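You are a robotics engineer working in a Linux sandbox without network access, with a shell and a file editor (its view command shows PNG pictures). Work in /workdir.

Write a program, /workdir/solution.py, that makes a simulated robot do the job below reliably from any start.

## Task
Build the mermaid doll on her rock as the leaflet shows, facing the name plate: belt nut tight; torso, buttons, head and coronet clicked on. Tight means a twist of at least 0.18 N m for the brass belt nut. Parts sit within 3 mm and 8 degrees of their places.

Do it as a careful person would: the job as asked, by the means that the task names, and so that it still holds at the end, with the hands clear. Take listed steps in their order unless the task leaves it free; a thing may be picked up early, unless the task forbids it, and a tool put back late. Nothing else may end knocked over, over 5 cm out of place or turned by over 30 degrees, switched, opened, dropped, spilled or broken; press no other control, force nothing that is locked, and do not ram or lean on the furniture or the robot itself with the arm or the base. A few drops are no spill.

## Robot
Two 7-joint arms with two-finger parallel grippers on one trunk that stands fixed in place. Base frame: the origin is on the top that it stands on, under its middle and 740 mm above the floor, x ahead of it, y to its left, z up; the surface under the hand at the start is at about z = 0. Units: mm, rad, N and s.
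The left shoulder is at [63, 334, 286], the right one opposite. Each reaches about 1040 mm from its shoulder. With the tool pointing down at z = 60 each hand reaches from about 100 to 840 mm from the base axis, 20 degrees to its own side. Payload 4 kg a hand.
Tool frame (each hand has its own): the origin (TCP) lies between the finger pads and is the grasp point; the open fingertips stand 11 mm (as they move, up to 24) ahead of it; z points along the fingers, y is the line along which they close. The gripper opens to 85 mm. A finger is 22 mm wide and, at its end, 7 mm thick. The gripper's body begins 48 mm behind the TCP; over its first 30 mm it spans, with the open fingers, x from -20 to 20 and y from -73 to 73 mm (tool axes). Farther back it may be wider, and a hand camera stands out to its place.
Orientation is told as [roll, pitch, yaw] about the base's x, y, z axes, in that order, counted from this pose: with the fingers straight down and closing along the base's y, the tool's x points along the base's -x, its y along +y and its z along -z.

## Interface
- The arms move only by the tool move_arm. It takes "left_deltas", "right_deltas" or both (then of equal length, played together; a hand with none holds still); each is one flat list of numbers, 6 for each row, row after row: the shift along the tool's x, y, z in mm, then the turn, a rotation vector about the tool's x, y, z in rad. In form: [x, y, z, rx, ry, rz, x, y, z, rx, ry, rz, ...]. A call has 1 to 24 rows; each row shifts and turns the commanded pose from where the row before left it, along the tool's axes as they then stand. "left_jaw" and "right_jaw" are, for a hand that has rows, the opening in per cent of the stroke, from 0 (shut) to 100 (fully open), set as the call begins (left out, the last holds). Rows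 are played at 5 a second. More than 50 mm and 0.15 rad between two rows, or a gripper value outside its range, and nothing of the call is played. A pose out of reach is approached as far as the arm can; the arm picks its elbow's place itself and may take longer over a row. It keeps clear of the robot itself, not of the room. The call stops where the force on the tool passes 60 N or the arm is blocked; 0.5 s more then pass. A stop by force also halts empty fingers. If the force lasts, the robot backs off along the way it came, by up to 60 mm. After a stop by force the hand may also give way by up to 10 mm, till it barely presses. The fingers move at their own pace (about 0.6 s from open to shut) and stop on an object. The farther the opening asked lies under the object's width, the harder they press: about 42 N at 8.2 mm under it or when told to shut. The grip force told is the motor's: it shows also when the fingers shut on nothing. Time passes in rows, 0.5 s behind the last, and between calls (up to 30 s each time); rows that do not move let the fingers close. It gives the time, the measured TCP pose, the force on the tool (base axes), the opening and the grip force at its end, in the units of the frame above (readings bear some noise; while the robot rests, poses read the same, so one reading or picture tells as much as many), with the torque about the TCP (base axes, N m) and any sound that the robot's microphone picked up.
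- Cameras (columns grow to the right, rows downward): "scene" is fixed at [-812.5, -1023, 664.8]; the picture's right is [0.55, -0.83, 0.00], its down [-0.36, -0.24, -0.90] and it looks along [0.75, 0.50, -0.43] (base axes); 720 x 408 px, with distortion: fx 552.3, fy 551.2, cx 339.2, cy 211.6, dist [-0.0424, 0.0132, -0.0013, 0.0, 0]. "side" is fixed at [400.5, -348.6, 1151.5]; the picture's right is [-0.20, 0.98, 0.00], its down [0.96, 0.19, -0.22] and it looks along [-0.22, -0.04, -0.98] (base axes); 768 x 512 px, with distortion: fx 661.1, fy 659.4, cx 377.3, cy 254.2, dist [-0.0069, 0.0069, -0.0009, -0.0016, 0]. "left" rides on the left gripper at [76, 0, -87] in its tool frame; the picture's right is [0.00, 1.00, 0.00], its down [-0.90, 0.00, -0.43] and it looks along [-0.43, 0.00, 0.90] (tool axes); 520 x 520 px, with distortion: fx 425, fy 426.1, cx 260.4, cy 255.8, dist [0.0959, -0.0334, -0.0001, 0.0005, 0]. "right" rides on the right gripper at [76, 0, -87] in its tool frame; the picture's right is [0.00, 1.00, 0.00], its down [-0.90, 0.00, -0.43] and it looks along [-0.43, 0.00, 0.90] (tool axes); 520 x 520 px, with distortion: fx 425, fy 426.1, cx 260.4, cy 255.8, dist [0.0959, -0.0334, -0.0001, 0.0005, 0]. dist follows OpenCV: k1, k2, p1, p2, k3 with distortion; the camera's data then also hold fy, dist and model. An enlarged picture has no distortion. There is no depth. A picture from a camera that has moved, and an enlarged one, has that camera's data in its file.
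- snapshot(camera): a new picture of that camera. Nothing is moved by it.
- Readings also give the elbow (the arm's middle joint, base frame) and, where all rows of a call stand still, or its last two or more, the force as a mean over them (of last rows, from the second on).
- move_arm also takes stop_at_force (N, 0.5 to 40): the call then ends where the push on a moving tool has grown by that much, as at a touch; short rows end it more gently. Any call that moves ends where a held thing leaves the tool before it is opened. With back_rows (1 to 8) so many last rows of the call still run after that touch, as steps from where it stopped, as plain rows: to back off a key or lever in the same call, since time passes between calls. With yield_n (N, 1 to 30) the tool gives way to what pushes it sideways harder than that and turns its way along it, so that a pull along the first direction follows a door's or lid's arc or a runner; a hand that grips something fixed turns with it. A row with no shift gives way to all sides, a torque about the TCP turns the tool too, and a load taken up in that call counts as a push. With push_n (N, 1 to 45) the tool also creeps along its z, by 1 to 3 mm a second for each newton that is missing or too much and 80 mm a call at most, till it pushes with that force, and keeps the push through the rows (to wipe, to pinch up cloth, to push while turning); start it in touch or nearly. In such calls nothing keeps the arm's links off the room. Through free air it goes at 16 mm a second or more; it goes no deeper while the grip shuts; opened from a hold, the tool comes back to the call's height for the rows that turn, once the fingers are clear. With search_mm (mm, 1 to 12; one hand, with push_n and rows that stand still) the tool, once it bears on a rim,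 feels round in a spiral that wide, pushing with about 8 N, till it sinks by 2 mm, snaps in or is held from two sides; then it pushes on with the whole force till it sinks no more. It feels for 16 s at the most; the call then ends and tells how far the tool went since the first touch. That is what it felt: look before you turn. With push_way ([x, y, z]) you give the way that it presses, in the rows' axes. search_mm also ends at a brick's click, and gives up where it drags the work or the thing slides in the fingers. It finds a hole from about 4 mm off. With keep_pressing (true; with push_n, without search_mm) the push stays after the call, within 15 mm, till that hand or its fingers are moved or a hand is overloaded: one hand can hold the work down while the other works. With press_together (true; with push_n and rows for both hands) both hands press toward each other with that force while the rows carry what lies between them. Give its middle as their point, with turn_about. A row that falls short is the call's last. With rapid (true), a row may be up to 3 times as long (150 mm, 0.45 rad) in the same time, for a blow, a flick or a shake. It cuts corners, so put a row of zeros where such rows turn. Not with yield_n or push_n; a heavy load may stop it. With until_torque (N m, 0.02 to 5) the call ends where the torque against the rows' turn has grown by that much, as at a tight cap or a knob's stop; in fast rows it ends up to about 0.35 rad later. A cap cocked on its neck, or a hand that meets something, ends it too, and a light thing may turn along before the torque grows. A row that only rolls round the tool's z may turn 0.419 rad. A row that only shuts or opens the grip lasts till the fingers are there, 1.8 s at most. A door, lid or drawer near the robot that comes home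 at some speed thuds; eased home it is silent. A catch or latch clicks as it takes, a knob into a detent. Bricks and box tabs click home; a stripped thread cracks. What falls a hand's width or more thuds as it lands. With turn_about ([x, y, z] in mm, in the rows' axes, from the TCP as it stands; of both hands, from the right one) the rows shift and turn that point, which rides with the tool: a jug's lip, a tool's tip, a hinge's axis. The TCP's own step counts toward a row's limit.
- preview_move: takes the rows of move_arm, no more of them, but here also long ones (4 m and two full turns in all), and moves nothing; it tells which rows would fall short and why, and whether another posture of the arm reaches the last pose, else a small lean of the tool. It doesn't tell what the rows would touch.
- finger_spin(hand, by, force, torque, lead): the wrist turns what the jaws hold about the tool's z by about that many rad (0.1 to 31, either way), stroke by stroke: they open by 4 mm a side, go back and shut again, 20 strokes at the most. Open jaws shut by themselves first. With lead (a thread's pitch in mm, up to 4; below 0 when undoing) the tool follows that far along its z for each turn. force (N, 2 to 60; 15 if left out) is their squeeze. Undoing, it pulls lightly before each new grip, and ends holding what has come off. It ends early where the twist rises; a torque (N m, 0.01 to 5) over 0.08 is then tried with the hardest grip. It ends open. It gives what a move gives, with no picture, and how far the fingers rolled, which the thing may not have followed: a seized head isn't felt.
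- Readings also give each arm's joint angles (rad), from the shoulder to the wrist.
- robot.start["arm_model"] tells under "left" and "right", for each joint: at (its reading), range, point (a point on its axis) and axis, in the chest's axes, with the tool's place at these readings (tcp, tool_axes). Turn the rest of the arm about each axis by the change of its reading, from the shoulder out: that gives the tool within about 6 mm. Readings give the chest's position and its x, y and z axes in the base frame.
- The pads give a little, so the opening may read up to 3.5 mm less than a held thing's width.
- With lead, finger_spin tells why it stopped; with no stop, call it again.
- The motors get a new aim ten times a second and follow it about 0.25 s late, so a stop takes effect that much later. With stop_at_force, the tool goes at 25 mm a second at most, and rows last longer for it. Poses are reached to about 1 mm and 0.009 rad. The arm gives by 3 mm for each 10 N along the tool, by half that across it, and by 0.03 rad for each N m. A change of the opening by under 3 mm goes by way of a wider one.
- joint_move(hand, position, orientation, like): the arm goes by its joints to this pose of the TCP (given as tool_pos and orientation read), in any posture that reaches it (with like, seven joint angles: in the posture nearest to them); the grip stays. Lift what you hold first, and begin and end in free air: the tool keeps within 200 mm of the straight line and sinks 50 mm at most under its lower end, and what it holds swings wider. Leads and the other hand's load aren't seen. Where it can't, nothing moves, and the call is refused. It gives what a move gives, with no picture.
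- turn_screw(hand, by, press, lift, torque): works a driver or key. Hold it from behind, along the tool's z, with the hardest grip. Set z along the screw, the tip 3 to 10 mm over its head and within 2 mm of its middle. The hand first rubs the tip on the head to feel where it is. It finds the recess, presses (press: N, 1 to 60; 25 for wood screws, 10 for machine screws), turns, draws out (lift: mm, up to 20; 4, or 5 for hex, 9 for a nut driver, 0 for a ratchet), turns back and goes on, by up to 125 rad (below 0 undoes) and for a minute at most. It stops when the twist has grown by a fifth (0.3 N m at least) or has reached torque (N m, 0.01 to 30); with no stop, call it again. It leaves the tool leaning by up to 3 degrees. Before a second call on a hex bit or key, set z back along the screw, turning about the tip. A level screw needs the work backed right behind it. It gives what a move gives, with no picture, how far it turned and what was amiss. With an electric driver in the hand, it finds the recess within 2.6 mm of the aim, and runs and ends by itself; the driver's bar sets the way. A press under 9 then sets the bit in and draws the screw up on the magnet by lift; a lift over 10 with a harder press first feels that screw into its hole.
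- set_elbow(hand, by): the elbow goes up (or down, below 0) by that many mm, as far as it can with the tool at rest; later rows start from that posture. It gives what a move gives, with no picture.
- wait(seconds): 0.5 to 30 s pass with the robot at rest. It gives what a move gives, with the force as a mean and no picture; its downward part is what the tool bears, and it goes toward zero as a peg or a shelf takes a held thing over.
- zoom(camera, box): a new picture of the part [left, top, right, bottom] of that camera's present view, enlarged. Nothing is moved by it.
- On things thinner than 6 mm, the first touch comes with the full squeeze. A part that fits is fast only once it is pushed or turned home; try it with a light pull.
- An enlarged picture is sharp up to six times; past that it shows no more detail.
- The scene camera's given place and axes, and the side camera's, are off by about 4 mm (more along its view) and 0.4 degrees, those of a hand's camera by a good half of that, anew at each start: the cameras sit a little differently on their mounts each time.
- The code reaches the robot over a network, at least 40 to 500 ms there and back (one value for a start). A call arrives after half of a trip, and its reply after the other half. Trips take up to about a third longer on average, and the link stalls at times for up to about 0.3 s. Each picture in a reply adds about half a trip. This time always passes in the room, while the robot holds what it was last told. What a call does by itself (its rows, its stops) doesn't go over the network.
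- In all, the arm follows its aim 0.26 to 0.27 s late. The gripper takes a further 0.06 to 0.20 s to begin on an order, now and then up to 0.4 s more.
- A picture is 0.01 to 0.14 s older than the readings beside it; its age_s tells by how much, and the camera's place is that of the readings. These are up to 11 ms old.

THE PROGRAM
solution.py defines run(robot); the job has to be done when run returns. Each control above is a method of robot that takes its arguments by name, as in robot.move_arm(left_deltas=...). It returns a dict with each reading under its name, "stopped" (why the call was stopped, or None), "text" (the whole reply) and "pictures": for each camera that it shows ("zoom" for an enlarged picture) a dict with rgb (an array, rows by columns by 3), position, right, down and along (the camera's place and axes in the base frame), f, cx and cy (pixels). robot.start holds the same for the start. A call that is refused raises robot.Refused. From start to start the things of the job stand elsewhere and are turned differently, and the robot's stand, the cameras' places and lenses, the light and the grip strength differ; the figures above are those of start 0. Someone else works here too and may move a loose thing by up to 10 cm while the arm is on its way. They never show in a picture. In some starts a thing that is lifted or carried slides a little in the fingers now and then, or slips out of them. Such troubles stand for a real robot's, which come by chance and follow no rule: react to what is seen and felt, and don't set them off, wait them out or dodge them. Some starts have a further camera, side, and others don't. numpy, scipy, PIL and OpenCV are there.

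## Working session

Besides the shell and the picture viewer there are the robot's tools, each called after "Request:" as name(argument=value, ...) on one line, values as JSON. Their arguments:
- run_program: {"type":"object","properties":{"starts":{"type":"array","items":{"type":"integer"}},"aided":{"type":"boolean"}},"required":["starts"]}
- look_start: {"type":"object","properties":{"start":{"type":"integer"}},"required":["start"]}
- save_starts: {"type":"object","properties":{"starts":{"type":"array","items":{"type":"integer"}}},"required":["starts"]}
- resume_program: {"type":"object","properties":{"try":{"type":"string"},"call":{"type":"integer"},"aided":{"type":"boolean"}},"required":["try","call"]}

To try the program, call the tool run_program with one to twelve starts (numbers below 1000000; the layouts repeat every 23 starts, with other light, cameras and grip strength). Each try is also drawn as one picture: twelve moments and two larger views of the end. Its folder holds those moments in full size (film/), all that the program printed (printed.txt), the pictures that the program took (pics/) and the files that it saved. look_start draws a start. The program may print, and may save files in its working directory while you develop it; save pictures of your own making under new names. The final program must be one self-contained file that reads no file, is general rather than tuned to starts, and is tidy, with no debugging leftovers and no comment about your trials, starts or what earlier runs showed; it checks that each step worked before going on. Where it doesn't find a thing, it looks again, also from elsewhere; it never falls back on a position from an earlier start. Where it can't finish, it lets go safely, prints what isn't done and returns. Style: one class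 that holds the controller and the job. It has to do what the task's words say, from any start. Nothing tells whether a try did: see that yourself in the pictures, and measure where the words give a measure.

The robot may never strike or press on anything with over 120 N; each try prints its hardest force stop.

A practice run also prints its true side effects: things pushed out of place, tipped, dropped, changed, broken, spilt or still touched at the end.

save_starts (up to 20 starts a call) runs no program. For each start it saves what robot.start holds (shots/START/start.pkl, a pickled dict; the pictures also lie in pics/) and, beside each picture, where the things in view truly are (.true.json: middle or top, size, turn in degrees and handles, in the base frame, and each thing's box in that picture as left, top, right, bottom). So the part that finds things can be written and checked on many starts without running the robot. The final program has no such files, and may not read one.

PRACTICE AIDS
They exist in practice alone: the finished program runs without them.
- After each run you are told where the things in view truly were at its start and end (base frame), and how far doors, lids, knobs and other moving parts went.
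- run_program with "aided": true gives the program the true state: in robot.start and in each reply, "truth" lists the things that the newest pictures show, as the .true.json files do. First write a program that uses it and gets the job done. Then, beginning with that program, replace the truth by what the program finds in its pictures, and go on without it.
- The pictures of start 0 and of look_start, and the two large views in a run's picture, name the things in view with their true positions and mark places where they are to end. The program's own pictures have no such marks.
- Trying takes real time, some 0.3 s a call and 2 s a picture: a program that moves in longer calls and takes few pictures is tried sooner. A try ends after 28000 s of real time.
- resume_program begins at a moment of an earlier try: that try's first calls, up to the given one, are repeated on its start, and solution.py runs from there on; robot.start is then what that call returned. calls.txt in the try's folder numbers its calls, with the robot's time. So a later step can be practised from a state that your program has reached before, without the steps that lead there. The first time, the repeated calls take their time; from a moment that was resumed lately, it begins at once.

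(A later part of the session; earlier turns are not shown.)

```bash
cd /workdir; cat src/70_job.py
```

```text
    # ------------------------------------------------------------------ taking a part

    def see_load(self, hand, free=False):
        """Measure how a part lies between the fingers; returns the view."""
        name, held, width = self.load[hand]
        if self.has_slipped(hand):
            raise Setback("the %s has slipped out" % name)
        view = self.close_up(hand, self.carry(self.tool(hand) @ held, self.clouds[name]), 8)
        pose, others = view["tool"] @ held, self.company(view, name)
        axes = view["tool"] @ self.frame(z=self.fingertip(width) - 5)
        turn = bool(PARTS[name].period) or abs(held[2, 2]) < 0.8
        firm = (1, 0.5, 0.2, 1.5, 1.5, 4 * turn) if free else (0.4, 0.2, 0.1, 0.4, 0.7, turn)
        match, slid = (self.fit([view], self.shapes[name], pose, spread, reach, others, axes)
                       for spread, reach in ((firm, 2), ((2, 0.4, 3, 1, 6, 3 * turn), 7)))
        pose = slid.pose if slid.score > match.score + 0.07 else match.pose
        if name == "head":
            pose = self.faced(view, pose, 12, pose)
        self.load[hand] = Load(name, np.linalg.inv(view["tool"]) @ pose, width)
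        self.aim[hand] = view["tool"]
        return view

    def doubt(self, name):
        """Give up where a part seemed to be, so that it is looked for again."""
        self.blanks.append(self.carry(self.poses[name], self.clouds[name].mean(0)))
        self.lose(name, *["tray"] * (name in ON_TRAY and name not in self.taken))

    def grasp(self, name, choice, squeeze=STROKE):
        """Come down on a part, looking on the way, and shut the fingers to so far under its width."""
        _, hand, grip, width = choice
        planned, pads = self.poses[name], self.frame(z=self.fingertip(width) - 4)
        tool = (planned if self.is_tipped(planned) else self.upright(planned)) @ grip
        self.use(hand)
        self.travel(hand, self.shifted(tool, UP * 70), width + 12)
        for height, doubt in ((14, 12), (0, 3)):
            turns = (0, -10, 10) if PARTS[name].period or self.is_tipped(planned) else (0,)
            match, view = self.examine(hand, name, self.poses[name], doubt, turns)
            if match.score < STILL_SEEN:
                self.doubt(name)
                raise Setback("the %s is not where it was" % name)
            self.poses[name], self.aim[hand] = match.pose, view["tool"]
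            if np.linalg.norm(self.carry(match.pose - planned, self.clouds[name]), axis=1).mean() > 7:
                raise Setback("the %s has moved" % name)
            change, place = match.pose @ np.linalg.inv(planned), (tool @ pads)[:3, 3]
            goal = self.turned(tool @ pads, self.yaw_of(change)) @ np.linalg.inv(pads)
            goal = self.shifted(goal, self.carry(change, place) - place + UP * height)
            level = self.shifted(goal, UP * max(view["tool"][2, 3] - goal[2, 3] - 8, 0))
            if self.move(hand, level, goal, step=5 if height else 3, stop_at_force=7, rest=1)["stopped"]:
                self.failed.append((hand, tool))
                raise Setback("the fingers met something on their way to the %s" % name)
        self.jaws(hand, width - squeeze)
        if abs(self.opening(hand) + 0.5 - width) > 3.5:
            self.failed.append((hand, tool))
            self.doubt(name)
            raise Setback("the fingers did not shut on the %s" % name)
        held = np.linalg.inv(self.tool(hand)) @ self.poses[name]
        self.load[hand] = Load(name, self.shifted(held, [0, -(held @ grip)[1, 3], 0]), width)
        self.slipped, self.setbacks = False, 0
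        self.taken.add(name)
        self.lose(name)
        self.see_load(hand, free=True)

    def lift(self, name, choice):
        self.grasp(name, choice)
        self.check(self.rise(choice.hand, 18, step=3, stop_at_force=12))
        self.check(self.rise(choice.hand, 55 - min(self.clouds[name][:, 2].min(), 0) / 2, step=5, stop_at_force=15))

    def let_go(self, hand, rise, back=0):
        """Open the fingers a little, draw them back and then up; returns where the part was let go."""
        name, held, _ = self.load[hand]
        pose = self.tool(hand) @ held
        self.jaws(hand, self.opening(hand) + 8)
        self.load[hand], self.poses[name] = None, pose
        away = self.aim[hand] @ self.frame(z=-back)
        self.check(self.move(hand, self.shifted(away, UP * (5 if back else 20)), self.shifted(away, UP * max(rise, 25)),
                             step=(6, 25)))
        return pose

    def leave(self, hand, back=0):
        """Let a part go on the table; unless it stands there, it will have to be looked for."""
        name = self.load[hand].name
        pose = self.let_go(hand, 70, back)
        if self.is_tipped(pose) or pose[2, 3] > 5:
            self.lose(name)
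        else:
            self.poses[name] = self.frame(*pose[:2, 3], 0, self.yaw_of(pose))

    def set_down(self, hand):
        """Put the part that a hand holds on a free spot of the table."""
        self.see_load(hand)
        tool, back = self.choose_place(hand), self.retreat(hand)
        self.travel(hand, self.shifted(tool, UP * 45))
        self.move(hand, self.shifted(tool, UP * 7), self.shifted(tool, -UP), step=(5, 1.2), stop_at_force=3)
        self.leave(hand, back)

    def slide(self, name):
        """Shift a part that stands on the table, just clear of it, to where it is easier to take, if that can be."""
        if self.is_tipped(self.poses[name]) or self.poses[name][2, 3] > 3:
            return False
        choice, place = self.choose_slide(name)
        if choice is None:
            return False
        shift, hand = place[:3, 3] - self.poses[name][:3, 3], choice.hand
        self.grasp(name, choice, 3)
        start = self.aim[hand]
        self.check(self.move(hand, self.shifted(start, UP * 3), self.shifted(start, shift + UP * 3), step=(2, 5),
                             stop_at_force=8))
        self.rise(hand, -3.5, step=1, stop_at_force=3)
        self.leave(hand)
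        return True

    def move_out(self, name, spare):
        """Take a part in any way and set it down on a free spot, as upright as can be, if it can be taken."""
        found = [(choice.cost + way[0], k, choice) for k, choice in enumerate(self.all_takes(name, STEEP, spare))
                 for way in self.rightings(name, choice.grip, choice.width)[:1]]
        if found:
            self.lift(name, min(found)[2])
            self.set_down(self.hand)
        return bool(found)

    def rake(self, name):
        """Drag a part into the open with shut fingers behind it or on top of it, in another way each time."""
        ways = list(itertools.islice(self.rakes(name), 1 + self.raked[name] % 5))
        if not ways:
            return False
        hand, touch, stroke, presses = ways[-1]
        self.raked[name] += 1
        self.use(hand)
        self.travel(hand, self.shifted(touch, UP * 45), 0)
        reply = self.move(hand, self.shifted(touch, UP * 12), self.shifted(touch, UP * -5 * presses), step=(4, 1),
                          stop_at_force=2.5)
        if reply["stopped"]:
            self.rise(hand, -1.2, rest=1)
        self.move(hand, self.shifted(self.aim[hand], stroke), step=4, stop_at_force=8)
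        self.poses[name] = self.shifted(self.poses[name], stroke / 2)
        self.lose(name)
        self.check(self.rise(hand, 45, step=8))
        return True

    def make_room(self, name):
        """Slide the nearest loose part away from this one, if there is one that can be slid."""
        near = sorted((np.linalg.norm(pose[:2, 3] - self.poses[name][:2, 3]), other)
                      for other, pose in self.poses.items() if other in PARTS and other not in (name, *self.mounted))
        return any(self.slide(other) for distance, other in near if distance < 110)

    def take(self, name):
        """Get a part into a hand, with a grip in which it can be fitted."""
        for turn in range(6):
            if name in ON_TRAY and name not in self.taken and "tray" not in self.poses:
                self.search("tray")
            if name not in self.poses:
                self.search(name)
            choice = self.choose(name, self.poses[name], spare=int(turn < 4))
            if (choice is None or choice.cost > 36 and turn == 0) and self.slide(name):
                continue
            if choice:
                return self.lift(name, choice)
            if not (self.move_out(name, 1) or self.make_room(name) or self.move_out(name, 0) or self.rake(name)):
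                break
        raise Setback("there is no free grip on the %s" % name)

    # ------------------------------------------------------------------ fitting a part

    def see_doll(self, hand, *unsure):
        """Measure where the rock now stands with all that is on it; unsure parts don't count."""
        doll = {name: self.poses[name] for name in ("rock", *self.mounted)}
        sure = {name: pose for name, pose in doll.items() if name not in unsure}
        points = np.vstack([self.carry(pose, self.clouds[name][::5]) for name, pose in doll.items()])
        view = self.close_up(hand, points, 3)
        rock, others = doll["rock"], self.company(view, *sure)
        match = self.fit([view], self.merged(rock, sure), rock, (2, 2, 0, 0, 0, 1), 4, others)
        if match.score < SEEN:
            self.lose(*doll)
            raise Setback("the rock is not where it was")
        self.poses.update({name: match.pose @ np.linalg.inv(rock) @ pose for name, pose in doll.items()})

    def peg_of(self, name):
        """The pieces of its host's shape that a part goes over."""
        part = PARTS[name]
        return [piece for piece in self.shapes[part.host] if piece["colour"] in ("brass", "wood")
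                and np.linalg.norm(piece["middle"][:2] - part.place[:2]) < 3]

    def see_peg(self, hand, name):
        """Measure a part's host and then its peg alone."""
        part = PARTS[name]
        seat, host = self.seat(name), self.poses[part.host]
        view = self.close_up(hand, self.carry(seat, [[0, 0, max(part.peg - 45, -8)], [0, 0, part.peg]]), 38)
        others = self.company(view, part.host)
        if part.host != "rock":
            host = self.fit([view], self.shapes[part.host], host, (0.7, 0.7, 0, 0, 0, 1), 2, others).pose
        peg = self.peg_of(name)
        rest = [piece for piece in self.shapes[part.host] if all(piece is not other for other in peg)]
        self.poses[part.host] = self.fit([view], peg, host, (0.6, 0.6, 0, 0, 0, 0), 2, others + [(rest, host)]).pose

    def sight_height(self, name, tool):
        """How far above its seat a held part must be for the camera to see the tip of its peg."""
        seat, peg = self.seat(name), PARTS[name].peg
        eye = self.carry(tool, CAMERA[:3, 3])
        for height in peg + np.arange(30, 110, 10):
            view = dict(pose=self.frame(*eye + UP * height), f=1.0, centre=np.zeros(2))
            view["pose"] = view["pose"] @ POINTING_DOWN
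            view["inverse"] = np.linalg.inv(view["pose"])
            pixels = self.project(view, self.carry(seat, [[0, 0, peg + 8]]))
            if self.first_hits(view, pixels, [(self.shapes[name], self.shifted(seat, UP * height))])[1][0] < 0:
                return height
        return peg + 70

    def lower(self, hand, goal, peg):
        """Look at a held part and bring it down to a goal until it touches; returns how far above it stays."""
        here = self.see_load(hand)["tool"]
        tool = goal @ np.linalg.inv(self.load[hand].pose)
        way = here[2, 3] - tool[2, 3]
        marks = [(way - 0.7, 1.5), (way - 7, 1.0), (peg - 30, 2.0), (6, 5.0)]
        marks = [(height, step) for k, (height, step) in enumerate(marks)
                 if 0 < height < min([way] + [mark[0] for mark in marks[:k]])] + [(-1, 1.5)]
        self.move(hand, *(self.shifted(tool, UP * height) for height, _ in marks), step=[step for _, step in marks],
                  stop_at_force=6)
        return self.tool(hand)[2, 3] - tool[2, 3]

    def insert(self, hand, goal, peg, enough):
        """Lower a part onto its peg; where it bears on the tip or a step, try again a little to one side."""
        centre, lowest, tries, free = np.zeros(3), peg, 0, self.force(hand)
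        for _ in range(24):
            offset = centre + PECKS[tries] * (1 if lowest > peg - 3 else 0.7)
            left = self.lower(hand, self.shifted(goal, offset), peg)
            if left < enough or self.clicked:
                return
            tries += 1
            if left < lowest - 3:
                centre, lowest, tries = offset, left, 0
            if tries == len(PECKS):
                break
            self.rise(hand, 2.5, step=2.5, rest=3)
            side = (self.force(hand) - free) * [1, 1, 0]
            if np.linalg.norm(side) > 1.3:
                centre, tries = offset + side * (0.7 / np.linalg.norm(side) + 0.15), 0
        raise Setback("the %s does not go down on its peg" % self.load[hand].name)

    def press(self, hand, name):
        """Press down, harder each time, until there is a click."""
        for force in (14, 24, 36):
            if not self.clicked:
                self.rise(hand, -force / 3 - 6, step=1.2, stop_at_force=force)
        if self.clicked:
            self.fast.add(name)

    def clear_height(self, name):
        """How far above its seat a held part is clear of its peg and of the doll round it."""
        seat, points = self.seat(name), self.obstacles()
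        top = points[np.linalg.norm(points[:, :2] - seat[:2, 3], axis=1) < 60, 2].max()
        return max(top - seat[2, 3] - self.clouds[name][:, 2].min(), PARTS[name].peg) + 12

    def put(self, hand):
        """Bring the part that a hand holds down on its peg and let it go."""
        name, held, width = self.load[hand]
        part, grip, seat = PARTS[name], np.linalg.inv(held), self.seat(name)
        points, now = self.around(name, seat), np.linalg.inv(self.aim[hand])
        cost, _, spin = min((self.ending(hand, name, spin @ grip, width, seat, points, 0)
                             + 1.2 * np.linalg.norm(self.untwist(now @ seat @ spin @ grip)[3:]), k, spin)
                            for k, spin in enumerate(self.spins(name)))
        fall, tool, clear = self.fall(name, grip, width), seat @ spin @ grip, self.clear_height(name)
        if cost == np.inf or self.setbacks > 2:
            self.failed.append((hand, tool))
            self.set_down(hand)
            raise Setback("the %s can't be fitted with this grip" % name)
        over = self.shifted(tool, UP * max(self.sight_height(name, tool), clear + 3))
        aside = self.lean_of(tool @ POINTING_DOWN) > 42 or self.gap(hand, over, width, points, 0.5) < 3
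        self.use(hand)
        if aside:
            self.go_and_see(hand, self.carry(seat, UP * part.peg), 260, (0, -12, -25))
        else:
            self.travel(hand, over)
        self.see_doll(hand)
        self.see_peg(hand, name)
        goal, self.clicked = self.seat(name) @ spin, False
        if aside:
            self.travel(hand, self.shifted(goal @ grip, UP * (clear + 20)))
        self.check(self.move(hand, self.shifted(goal @ grip, UP * clear), step=18, rest=3))
        self.see_load(hand)
        tool = self.shifted(goal, UP * (part.peg + 3)) @ np.linalg.inv(self.load[hand].pose)
        way = self.aim[hand][2, 3] - tool[2, 3]
        self.check(self.move(hand, self.shifted(tool, UP * max(way - 4, 3)), self.shifted(tool, UP * 3), tool,
                             step=(3, 5, 1.5), stop_at_force=7, rest=3))
        if part.fixing == "thread":
            enough = 9
        elif part.peg > 20:
            enough = 4.5 + min(fall, 10)
        else:
            enough = max(part.peg - 5, 0.55 * part.peg)
        self.insert(hand, self.shifted(goal, UP * fall), part.peg - fall, enough)
        if part.fixing == "click":
            self.press(hand, name)
        self.mounted.append(name)
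        self.let_go(hand, part.peg - fall + 25)

    # ------------------------------------------------------------------ checking a part and putting it right

    def inspect(self, name):
        """Measure a part on its peg: how far it stands above its seat and how far it is turned."""
        part, shape = PARTS[name], self.shapes[name]
        top = int(np.clip(self.poses[name][2, 3] - self.seat(name)[2, 3], 0, part.peg))
        hand = self.go_and_see(self.hand, self.middle(name, self.seat(name)), 190 + 0.6 * part.peg, (0, 15, -12, -25))
        self.see_doll(hand, name)
        seat = self.seat(name)
        view = self.close_up(hand, np.vstack([self.carry(self.shifted(seat, UP * height), self.clouds[name])
                                              for height in (0, top)]), 10)
        others, spread = self.company(view, name), (0.5, 0.5, 3, 1.5, 1.5, 8 * bool(part.period))
        low = self.frame(*seat[:3, 3], self.yaw_of(self.poses[name]))
        match = self.fit([view], shape, low, spread, 4, others)
        if match.score < 1.6 * SEEN:
            turns = (0, -14, 14, -28, 28, -42, 42) if part.period else (0,)
            starts = [self.shifted(self.turned(low, turn), UP * height)
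                      for height in range(0, top + 12, 6) for turn in turns[:3 if height else None]]
            other = self.best(self.fit([view], shape, start, spread, 4, others) for start in starts)
            match = other if other.score > match.score + 0.03 else match
        self.poses[name] = match.pose
        if match.score < STILL_SEEN:
            self.lose(name)
            raise Setback("the %s is not on its peg" % name)
        height = match.pose[2, 3] - seat[2, 3]
        if height < SEATED:
            self.poses[name] = self.fit([view], shape, self.frame(*seat[:3, 3], self.yaw_of(match.pose)),
                                        (0.4, 0.4, 0, 0, 0, spread[5]), 2, others).pose
        if name == "head":
            self.poses[name] = self.faced(view, self.poses[name], 24, self.poses[name])
        return height, self.wrap(self.yaw_of(self.poses[name]) - self.yaw_of(seat), part.period) if part.period else 0

    def poke(self, name, *wishes, **options):
        """The hand, made ready, and the tool's pose for touching a part with the fingertips."""
        choice = (self.choose_poke(name, *wishes, **options)
                  or self.choose_poke(name, *wishes, **options, spare=0))
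        if choice is None:
            raise Setback("the fingertips can't get at the %s" % name)
        self.use(choice.hand)
        return choice.hand, choice.grip

    def push_down(self, name):
        """Push a part home with a fingertip on either side of its peg."""
        part, cloud, seat = PARTS[name], self.clouds[name], self.seat(name)
        opening = 0 if part.fixing else 21 if name == "necklace" else 13
        out = np.hypot(cloud[:, 0], cloud[:, 1])
        top = cloud[(out >= opening / 2) & (out < opening / 2 + 9), 2].max()
        high = self.frame(*seat[:2, 3], self.poses[name][2, 3], self.yaw_of(self.poses[name]))
        low = self.shifted(high, UP * (seat[2, 3] - high[2, 3]))
        hand, tip = self.poke(name, (0, 0, top), opening, [high, low])
        over = self.shifted(low @ tip, UP * (max(part.peg, cloud[:, 2].max()) - top + 25))
        self.travel(hand, over, opening)
        self.clicked = False
        self.move(hand, self.shifted(high @ tip, UP * 6), self.shifted(low @ tip, UP * 6),
                  self.shifted(low @ tip, UP * -4), step=(5, 3, 1.5), stop_at_force=8)
        if part.fixing == "click":
            self.press(hand, name)
        self.rise(hand, 10, step=5)
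        self.check(self.move(hand, over, step=20))

    def turn_part(self, name, turn):
        """Grip a part on its peg and turn it, as far as it goes easily."""
        choice = self.choose(name, self.poses[name])
        if choice is None:
            raise Setback("there is no free grip on the %s" % name)
        hand, goal = choice.hand, self.turned(self.poses[name], turn)
        self.grasp(name, choice, 4)
        grip = np.linalg.inv(self.load[hand].pose)
        pose = self.aim[hand] @ self.load[hand].pose
        turn = self.wrap(self.yaw_of(goal) - self.yaw_of(pose))
        arc = [self.turned(pose, step) @ grip for step in np.linspace(0, turn, 5 + int(abs(turn) / 3))[1:]]
        self.move(hand, *arc, until_torque=0.15, rest=2)
        self.mounted.append(name)
        self.let_go(hand, PARTS[name].peg + 25)

    def turn_fin(self, turn):
        """Nudge the fin round the rod by this turn, with shut fingers between its lobes."""
        pose, seat = self.poses["fin"], self.seat("fin")
        hand, tip = self.poke("fin", (0, -66, 3), 0, [pose, seat], clear=2.5)
        for slack in np.sign(turn) * np.arange(0, 25, 0.5):
            x, y, z = self.carry(np.linalg.inv(self.frame(yaw=slack) @ tip), self.clouds["fin"]).T
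            if ((np.abs(x) < 11.3) & (np.abs(y) < 7.3) & (z < self.fingertip(0))).any():
                break
        self.travel(hand, self.shifted(pose @ tip, UP * 45), 0)
        self.check(self.move(hand, pose @ tip, step=4, stop_at_force=6, rest=1))
        arc = [self.turned(pose, step) @ tip for step in np.linspace(0, turn + slack, 6)[1:]]
        self.move(hand, *arc, step=1.5, stop_at_force=6, rest=2)
        self.poses["fin"] = self.turned(pose, turn)
        self.check(self.move(hand, seat @ tip, self.shifted(seat @ tip, UP * 45), step=(3, 10)))

    def tighten(self):
        """Spin the nut down its thread until the twist rises."""
        seat = self.seat("nut")
        hand, tip = self.poke("nut", (0, 0, 5), PARTS["nut"].grips[0].width + 8, [seat], tilts=(0,))
        self.travel(hand, self.shifted(seat @ tip, UP * 50), PARTS["nut"].grips[0].width + 8)
        for _ in range(4):
            self.check(self.move(hand, seat @ tip, step=4, stop_at_force=7, rest=2))
            reply = self.call("finger_spin", hand=hand, by=20, force=20, torque=NUT_TORQUE, lead=1)
            self.aim[hand] = self.tool(hand)
            tip = self.turned(tip, self.yaw_of(self.aim[hand] @ np.linalg.inv(seat @ tip)))
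            if "twist" in (reply["stopped"] or ""):
                self.fast.add("nut")
                break
        self.check(self.rise(hand, 50, step=10))

    def add(self, name):
        """Take a part, fit it, check it and put right what is amiss."""
        part = PARTS[name]
        self.fitted.discard(name)
        if "rock" not in self.poses:
            self.search("rock")
        for mending in range(6):
            if name not in self.mounted:
                if not self.load[self.hand]:
                    self.take(name)
                self.put(self.hand)
            height, turn = self.inspect(name)
            if part.fixing == "thread" and height < 10 and (name not in self.fast or height > SEATED):
                self.tighten()
            elif height > SEATED or part.fixing and name not in self.fast and mending < 2:
                self.push_down(name)
            elif abs(turn) < (7 if mending > 2 else 3.5 if name == "fin" else 4.5):
                self.fitted.add(name)
                return
            elif name == "fin":
                self.turn_fin(-turn)
            else:
                self.turn_part(name, -turn)
        raise Setback("the %s does not sit right" % name)

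    # ------------------------------------------------------------------ the job

    def note_fall(self, hand):
        """Note where a part that has left the fingers may be: on its peg, or somewhere under the hand."""
        name, held, _ = self.load[hand]
        pose, self.load[hand] = self.tool(hand) @ held, None
        if PARTS[name].host in self.poses and np.linalg.norm((pose - self.seat(name))[:2, 3]) < 6:
            self.poses[name] = pose
            self.mounted.append(name)
        else:
            self.missing[name] = pose
        if self.room is not None and np.linalg.norm((pose - self.room)[:2, 3]) < 200:
            self.struck |= self.fitted & set(FREE_TO_TURN) - ({"fin"} if "nut" in self.fast else set())

    def recover(self):
        """After a setback, note a part that has left the fingers and draw the hand up into free air."""
        hand = self.hand
        self.setbacks += 1
        if self.has_slipped(hand):
            self.note_fall(hand)
        if not self.load[hand]:
            self.jaws(hand, self.opening(hand) + 9)
        here = self.aim[hand] = self.tool(hand)
        if here[2, 3] < 80 or not self.is_free(hand, [here], self.opening(hand), self.obstacles(), 25):
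            self.rise(hand, 60, step=5, stop_at_force=15, rest=2)

    def attempt(self, step, *arguments):
        """Try a step several times; returns whether it was done."""
        for _ in range(10):
            try:
                step(*arguments)
                return True
            except (Setback, self.robot.Refused) as setback:
                print("Setback: %s." % setback)
                self.recover()
        return False

    def finish(self):
        """Set down what is still held and fold both arms away."""
        if self.load[self.hand]:
            self.set_down(self.hand)
        for hand in sorted(HANDS, key=lambda hand: hand != self.hand):
            self.park(hand)

    def build(self):
        if self.attempt(self.survey):
            for name in PARTS:
                if not self.attempt(self.add, name):
                    break
                while self.struck:
                    self.attempt(self.add, self.struck.pop())
        self.attempt(self.finish)
        left = [name for name in PARTS if name not in self.fitted]
        print("Not done: %s." % ", ".join(left) if left else "The mermaid is built.")


def run(robot):
    MermaidBuilder(robot).build()
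```

```bash
cd /workdir; cat src/00_head.py src/01_robot.py src/02_colours.py src/03_shapes.py src/04_parts.py src/05_class.py
```

```text
"""Builds the mermaid doll on her rock.

Lengths are in mm and angles in degrees, except where the robot's own calls want radians. Every thing has a frame
with its origin at the foot of its hole or rod, z up and -y toward the name plate. Poses are 4 x 4 arrays.
"""
import itertools
from collections import Counter, namedtuple

import cv2
import numpy as np
from scipy.spatial import ConvexHull, cKDTree
from scipy.spatial.transform import Rotation


def spread_directions(count):
    """Unit vectors spread evenly over all directions."""
    level, turn = (2 * np.arange(count) + 1) / count - 1, np.arange(count) * np.pi * (3 - 5 ** 0.5)
    return np.c_[np.sqrt(1 - level ** 2) * np.cos(turn), np.sqrt(1 - level ** 2) * np.sin(turn), level]


BALL = 1.01 * spread_directions(240)
DIRECTIONS = spread_directions(2000)
UP = np.array([0.0, 0.0, 1.0])

HANDS = ("left", "right")
SHOULDER = {"left": np.array([60.0, 330.0, 286.0]), "right": np.array([60.0, -330.0, 286.0])}
UPPER_ARM, FOREARM, WRIST = 420.8, 314.3, 309.5
POINTING_DOWN = np.diag([-1.0, 1.0, -1.0, 1.0])
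STROKE = 85.0
# The hand camera in the tool's frame, and its lens.
CAMERA = np.array([[0, -0.9028, -0.4301, 75.7], [1, 0, 0, 0], [0, -0.4301, 0.9028, -86.7], [0, 0, 0, 1]])
PICTURE = 520

# Hue (degrees) and strength against the table's colour, and the spreads across and along the hue.
COLOURS = {
    "red": (32, 0.41, 0.04, 0.08), "weed": (141, 0.30, 0.04, 0.07), "orange": (53, 0.33, 0.03, 0.06),
    "brass": (70, 0.31, 0.03, 0.07), "teal": (-143, 0.30, 0.05, 0.06), "purple": (-70, 0.24, 0.045, 0.055),
    "yellow": (77, 0.32, 0.03, 0.06), "white": (-106, 0.0, 0.02, 0.03), "pink": (-27, 0.14, 0.05, 0.035),
    "green": (146, 0.21, 0.035, 0.045), "blue": (-108, 0.34, 0.045, 0.07), "button": (46, 0.37, 0.03, 0.06),
    "wood": (60, 0.14, 0.02, 0.03), "silver": (-104, 0.02, 0.025, 0.04), "skin": (-108, 0.095, 0.025, 0.03),
    "yarn": (37, 0.60, 0.05, 0.11), "stone": (-110, 0.04, 0.03, 0.04), "gold": (70, 0.31, 0.03, 0.07),
    "iris": (-154, 0.23, 0.05, 0.08), "lips": (26, 0.28, 0.05, 0.11), "rouge": (12, 0.11, 0.04, 0.04),
}

# Colours that stand out by being lighter or darker than what is behind them.
LIGHTER, DARKER = ("white", "silver", "brass", "gold"), ("stone", "brass", "gold")
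# How far a ribbed or toothed rim strays from the smooth outline.
ROUGHNESS = {"yellow": 0.9, "white": 0.35, "stone": 1.5, "yarn": 0.5}
# Convex pieces by colour. A lathe is x, y, depth to width, and pairs of radius and height; a tube is a row of
# x, y, z and radius; blades are a row of heading, foot and length, and one of per cent along, reach and half sizes;
# a skirt is pairs of radius and height, and a row of heading, radius and height along its hem.
# A piece whose colour is not listed above takes room and hides others, but isn't looked for.
_ARM = [("skin", "lathe", 0, 0, 1, [7.2, 0, 8.2, 2, 8.2, 8.1, 7, 10.1]),
        ("skin", "tube", [-11.8, 0, 2.7, 5.4, -15.7, 0.6, -13, 5.5, -17.7, -0.5, -28.7, 4.9, -17.3, -8.3, -36.6, 4.5,
                          -16.1, -19.4, -43, 3.6]),
        ("skin", "egg", -15, -27.4, -46.5, 3.1, 7.6, 5.4, 0),
        ("fingers", "prism", -57, -45, [-16, -30, -13, -30, -12, -43, -16, -43])]
SHAPES = {
    "rock": [("brass", "lathe", 0, 0, 1, [2.9, 28, 2.9, 151.7, 2, 153.7]),
             ("brass", "lathe", 0, 0, 1, [2, 153.5, 2, 174.8, 1.3, 176.5]),
             ("brass", "mirror", "lathe", 70, -30, 1, [1.9, 28, 1.9, 36.8, 1.3, 38]),
             ("brass", "mirror", "lathe", 72, 22, 1, [1.9, 28, 1.9, 36.8, 1.3, 38]),
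             ("plate", "box", -25, 25, -87, -82, 7, 19), ("base", "lathe", 0, 0, 0.765, [111, 0, 112, 15, 101, 28])],
    "boulder": [("stone", "lathe", 0, 0, 0.76, [108, 0, 109, 15, 101, 28])],
    "tray": [("wood", "box", -108.4, 98, -127.5, 118, 0, 8),
             ("post", "box", -39, -30, 85, 94, 8, 76), ("post", "box", 20, 29, 85, 94, 8, 76),
             ("post", "lathe", 62.7, 0, 1, [5.5, 8, 5.5, 73]), ("post", "lathe", 62.7, 0, 1, [2.3, 73, 2.3, 85]),
             ("post", "lathe", -34.6, 89.5, 1, [3, 76, 3, 88]), ("post", "lathe", 24.4, 89.5, 1, [3, 76, 3, 88])],
    "urchin": [("white", "lathe", 0, 0, 1, [9.8, 0, 14.6, 4.5, 14.9, 9.5, 13.3, 14.9, 9.3, 18.1, 4, 19])],
    "starfish": [("orange", "lathe", 0, 0, 1, [9, 0, 9.2, 4.6, 8.9, 9.1, 6.1, 14]),
                 ("orange", "round", 5, "tube", [9.1, 0, 6.1, 5.3, 18.6, 0, 3.1, 2.5])],
    "seaweed": [("weed", "lathe", 0, 0, 1, [10.5, 0, 10.5, 8.8, 7.3, 14]),
                ("weed", "blades", [17, 13, 55.4, 137, 13, 43.2, 258, 13, 34.2],
                 [0, 1.5, 1.5, 1, 20, 5.4, 3.5, 2, 37, 8.1, 4.6, 2.2, 47, 7.2, 4.6, 2.4, 68, 4.7, 3.8, 1.6,
                  84, 6.7, 2.9, 1.3, 100, 9.2, 1.7, 0.8])],
    "coral": [("red", "lathe", 0, 0, 1, [10.5, 0, 10.5, 8.8, 7.3, 14]),
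              ("red", "tube", [0, 0, 14.8, 4.8, 1.2, 0, 29.9, 4, 0, 0, 43.1, 3.4, -2, 0, 57.6, 2.9]),
              ("red", "tube", [1.6, 0, 25.3, 2.6, 8.6, 0, 32.5, 2.6, 10.9, 0, 42.5, 2.1]),
              ("red", "tube", [0.3, 0.4, 42.3, 2.8, 4.7, 7.2, 49.5, 2.6, 5.9, 9.3, 59.8, 2.1]),
              ("red", "tube", [-1.2, 1.1, 31.2, 2.7, -4.4, 7.2, 37.4, 2.8, -5.6, 9.4, 47.8, 2.1]),
              ("red", "tube", [-0.5, -1.6, 37.7, 3.6, -4.2, -7.1, 42.3, 2.5, -5.4, -9.6, 52.7, 2.1])],
    "fin": [("pink", "lathe", 0, 0, 1, [10.9, 0, 12.8, 2, 13, 8.4, 10.3, 12]),
            ("pink", "egg", 0, -16.8, 5.9, 10.7, 10.6, 5.7, 0),
            ("pink", "mirror", "egg", 21, -41.9, 5.4, 30.5, 15.1, 5, -60)],
    "purple": [("purple", "lathe", 0, 0, 1, [11.5, 0, 13.3, 4, 15.2, 10, 16.1, 16, 16.5, 20.5, 14, 24])],
    "blue": [("blue", "lathe", 0, 0, 1, [15.1, 0, 17.1, 4, 19.2, 10, 20.4, 16, 21, 20.5, 18.7, 24])],
    "teal": [("teal", "lathe", 0, 0, 1, [19.9, 0, 21.5, 4, 23.6, 10, 24.5, 16, 25.1, 20.5, 22.5, 24])],
    "green": [("green", "lathe", 0, 0, 1, [23.7, 0, 25, 4, 26.4, 10, 26.8, 16, 27.1, 20.6, 24.8, 24])],
    "frill": [("yellow", "lathe", 0, 0, 1, [27.8, 0, 28.2, 4.5, 26.7, 8, 24.8, 10])],
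    "nut": [("gold", "lathe", 0, 0, 1, [12.7, 0, 14.2, 1, 14.2, 9.5, 12.9, 12])],
    "torso": [("skin", "lathe", 0, 0, 0.8, [13.6, 0, 14.5, 3, 17.6, 32, 18.2, 40, 18, 50, 13.7, 54.3, 8, 55.6]),
              ("skin", "lathe", 0, 0, 1, [7.5, 54, 7.2, 63.9]),
              ("skin", "mirror", "box", 15, 32.2, -5.2, 5.2, 36.7, 43.5),
              ("brass", "mirror", "box", 25.7, 30.4, -2.4, 2.4, 43, 60),
              ("wood", "lathe", 0, 0, 1, [3.8, 62, 3.8, 78.4, 3.2, 79.6]),
              ("purple", "mirror", "egg", 10, -13.2, 35.7, 7, 2.5, 5.5, 16)],
    "right arm": _ARM,
    "left arm": [(colour, "flip", *entry) for colour, *entry in _ARM],
    "button": [("button", "lathe", 0, 0, 1, [7.6, 0, 7.9, 0.7, 8, 7.4, 6.4, 8.9, 3, 10.3])],
    "necklace": [("silver", "lathe", 0, 0, 1, [10.4, 0, 11.4, 1.2, 11.4, 6.6, 10.4, 7.4]),
                 ("white", "round", 12, "tube", [11.5, 0, 3.9, 2.5])],
    "head": [("skin", "lathe", 0, 0, 1, [9.2, 0, 15.4, 5.8, 19.5, 15.2, 20.4, 25.6, 19.5, 35, 15.4, 42.4, 5, 45]),
             ("skin", "egg", 0, -19.8, 20, 1.8, 2.1, 3, 0), ("lips", "egg", 0, -17.4, 11.3, 4.3, 0.9, 2, 0),
             ("iris", "mirror", "egg", 8.3, -18.8, 25.9, 1.8, 0.5, 2, 24),
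             ("rouge", "mirror", "egg", 11.2, -16.2, 17, 3.1, 0.5, 1.8, 35),
             ("brass", "lathe", 0, 0, 1, [2.4, 44, 2.4, 59.1, 1.5, 60.7])],
    "wig": [("yarn", "lathe", 0, 0, 1, [22.4, -7, 19.5, -2.5, 15.1, 1.3, 4, 2]),
            ("yarn", "mirror", "skirt", [21, -14, 17.5, 0, 23.4, -8.4, 28, -19.5],
             [-15, 28, -35, 12, 27.7, -35.5, 38, 27.3, -40.5, 64, 26.7, -53.5, 90, 27.4, -56.3])],
    "coronet": [("chrome", "lathe", 0, 0, 1, [9, 0, 9.5, 12]), ("silver", "lathe", 0, 0, 1, [10.4, 11.8, 9.2, 12.8]),
                ("white", "round", 8, "tube", [8.6, 0, 14.2, 1.6])],
}


# A grip: the point between the pads in the part's frame, the part's width there, the turns of the line along
# which the fingers may close (0 is the part's y), and how far the hand may lean.
Grip = namedtuple("Grip", "place width closings tilt", defaults=[90])
ANY_WAY = tuple(range(0, 360, 15))
ALONG_X, ALONG_Y = (90, 270), (0, 180)
NEAR_X = tuple(turn for turn in ANY_WAY if 45 <= turn % 180 <= 135)
ARM_HUB = Grip((0, 0, 5), 16.4, ANY_WAY)
PLANT_GRIPS = [Grip((0, 0, 6), 21, ANY_WAY), Grip((0, 0, 11), 20.5, ANY_WAY)]
# A part, in the leaflet's order. host and place: where it ends; peg: how far it slides on; period: the turn that
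# leaves it looking the same (0: round); tilt: how far the hand may lean while fitting it; fixing: what holds it;
# grips: the one for fitting it, then any that will do for shifting it.
Part = namedtuple("Part", "shape host place peg period tilt fixing grips")
PARTS = {
    "urchin": Part("urchin", "rock", (70, -30, 28), 10, 0, 26, None, [Grip((0, 0, 8), 30, ANY_WAY)]),
    "starfish": Part("starfish", "rock", (-70, -30, 28), 10, 72, 12, None, [Grip((5, 0, 1.5), 40, ALONG_Y)]),
    "seaweed": Part("seaweed", "rock", (72, 22, 28), 10, 360, 26, None, PLANT_GRIPS),
    "coral": Part("coral", "rock", (-72, 22, 28), 10, 360, 26, None, PLANT_GRIPS),
    "fin": Part("fin", "rock", (0, 0, 28), 149, 360, 34, None,
                [Grip((0, 0, 4.2), 26, NEAR_X), Grip((0, -20.6, 5), 67, ALONG_Y, 12),
                 Grip((25, -49, 5), 30, (120, 300), 26), Grip((-25, -49, 5), 30, (60, 240), 26)]),
    "purple tail section": Part("purple", "rock", (0, 0, 40), 137, 0, 39, None, [Grip((0, 0, 19), 33, ANY_WAY)]),
    "blue tail section": Part("blue", "rock", (0, 0, 64), 113, 0, 39, None, [Grip((0, 0, 19), 42, ANY_WAY)]),
    "teal tail section": Part("teal", "rock", (0, 0, 88), 89, 0, 39, None, [Grip((0, 0, 19), 50, ANY_WAY)]),
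    "green tail section": Part("green", "rock", (0, 0, 112), 65, 0, 39, None, [Grip((0, 0, 19), 54, ANY_WAY)]),
    "frill": Part("frill", "rock", (0, 0, 136), 41, 0, 12, None, [Grip((0, 0, 5), 56, ANY_WAY)]),
    "nut": Part("nut", "rock", (0, 0, 146), 31, 0, 0, "thread", [Grip((0, 0, 11), 28, ANY_WAY)]),
    "torso": Part("torso", "rock", (0, 0, 159.5), 17.5, 360, 12, "click",
                  [Grip((0, -0.7, 42), 30, ALONG_Y), Grip((0, 0, 14), 32, ALONG_X)]),
    "right arm": Part("right arm", "torso", (-28, 0, 44.5), 15.5, 360, 26, None,
                      [Grip((-3, 0, 5), 16, ALONG_Y), ARM_HUB, Grip((-16, 0, -15), 11, ANY_WAY)]),
    "left arm": Part("left arm", "torso", (28, 0, 44.5), 15.5, 360, 26, None,
                     [Grip((3, 0, 5), 16, ALONG_Y), ARM_HUB, Grip((16, 0, -15), 11, ANY_WAY)]),
    "right button": Part("button", "torso", (-28, 0, 54.3), 6, 0, 12, "click", [Grip((0, 0, 5), 16, ANY_WAY)]),
    "left button": Part("button", "torso", (28, 0, 54.3), 6, 0, 12, "click", [Grip((0, 0, 5), 16, ANY_WAY)]),
    "necklace": Part("necklace", "torso", (0, 0, 56), 23.6, 30, 12, None, [Grip((0, 0, 3), 27, (15,))]),
    "head": Part("head", "torso", (0, 0, 64), 15.6, 360, 12, "click",
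                 [Grip((0, 0, 25), 40.5, range(45, 136, 15)), Grip((0, 0, 24), 41, ANY_WAY)]),
    "wig": Part("wig", "head", (0, 0, 47.5), 13.2, 360, 26, None, [Grip((0, 0, -19), 56, ALONG_X)]),
    "coronet": Part("coronet", "head", (0, 0, 49.5), 11.2, 45, 12, "click", [Grip((0, 0, 11.5), 20.5, (0, 15, 30))]),
}
# Where the parts that come on the tray lie in its frame.
ON_TRAY = {
    "torso": (-66.5, 0, 8), "head": (0, 0, 8), "wig": (62.7, 0, 75), "right arm": (-34.6, 89.5, 76),
    "left arm": (24.4, 89.5, 76), "right button": (-82, -84.6, 8), "left button": (-42.8, -84.6, 8),
    "necklace": (10.2, -84.6, 8), "coronet": (62.7, -84.6, 8),
}
HANGING = ("right arm", "left arm", "wig")  # the parts that can't stand
FREE_TO_TURN = ("urchin", "starfish", "seaweed", "coral", "fin", "wig")
FACE = ("iris", "lips", "rouge")
# How the hand may lean for a standing part and for a tipped one; above 0 the camera's side is the lower.
TILTS = (0, -12, 12, -26, 24, -32, 34, -38, 39)
STEEP = (0, -15, 15, -30, 30, -42, 41, 47, -52, -60)
TIPPED = 8  # the least lean of a part that doesn't count as standing
SEEN = 0.33  # the least score of a fit that counts as seeing a thing
STILL_SEEN = 0.21  # the same where a thing is known to have been a moment ago
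SEATED = 2.8  # the most that a part may be measured above its seat
NUT_TORQUE = 0.25
# Where round its aim a part is tried that bears on the tip of its peg.
PECKS = [radius * np.array([np.cos(turn), np.sin(turn), 0]) for radius, count in ((0, 1), (1.4, 6), (2.6, 8))
         for turn in np.arange(count) * 2 * np.pi / count]

Match = namedtuple("Match", "pose score mount")
Choice = namedtuple("Choice", "cost hand grip width")
Load = namedtuple("Load", "name pose width")


class Setback(Exception):
    """A step did not go as planned."""


class MermaidBuilder:
    """The controller of both arms and the job."""

    def __init__(self, robot):
        self.robot = robot
        self.readings = dict(robot.start)
        self.shapes = {name: self.shape(entries) for name, entries in SHAPES.items()}
        self.shapes.update({name: self.shapes[part.shape] for name, part in PARTS.items()})
        self.clouds = {name: self.cloud(pieces) for name, pieces in self.shapes.items()}
        self.rest_leans = {name: self.toppling(name) for name in PARTS}
        self.poses = {}  # the things that are not in a hand
        self.load = dict.fromkeys(HANDS)  # a hand's part and its pose in the tool's frame
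        self.missing = {}  # where things were last seen
        self.taken = set()  # the parts that have been in a hand
        self.mounted = []  # the parts on their pegs
        self.fast = set()  # those that have clicked or are tight
        self.fitted = set()  # those that have been checked
        self.struck = set()  # those that a falling part may have hit since
        self.raked = Counter()  # how often each part has been dragged
        self.blanks = []  # places where a part seemed to be and could not be taken
        self.room = None  # where the rock first stood, in front of the leaflet
        self.aim = {hand: self.tool(hand) for hand in HANDS}
        self.hand = "left"  # the hand at work; the other one keeps out of its way
        self.mount = {hand: np.eye(4) for hand in HANDS}
        self.white = {}
        self.clicked = False  # whether a click has been heard since this was last cleared
        self.slipped = False  # whether a part has left the fingers since they last took one
        self.setbacks = 0  # how many there have been since then
        self.failed = []  # tool poses that an arm failed to reach
```

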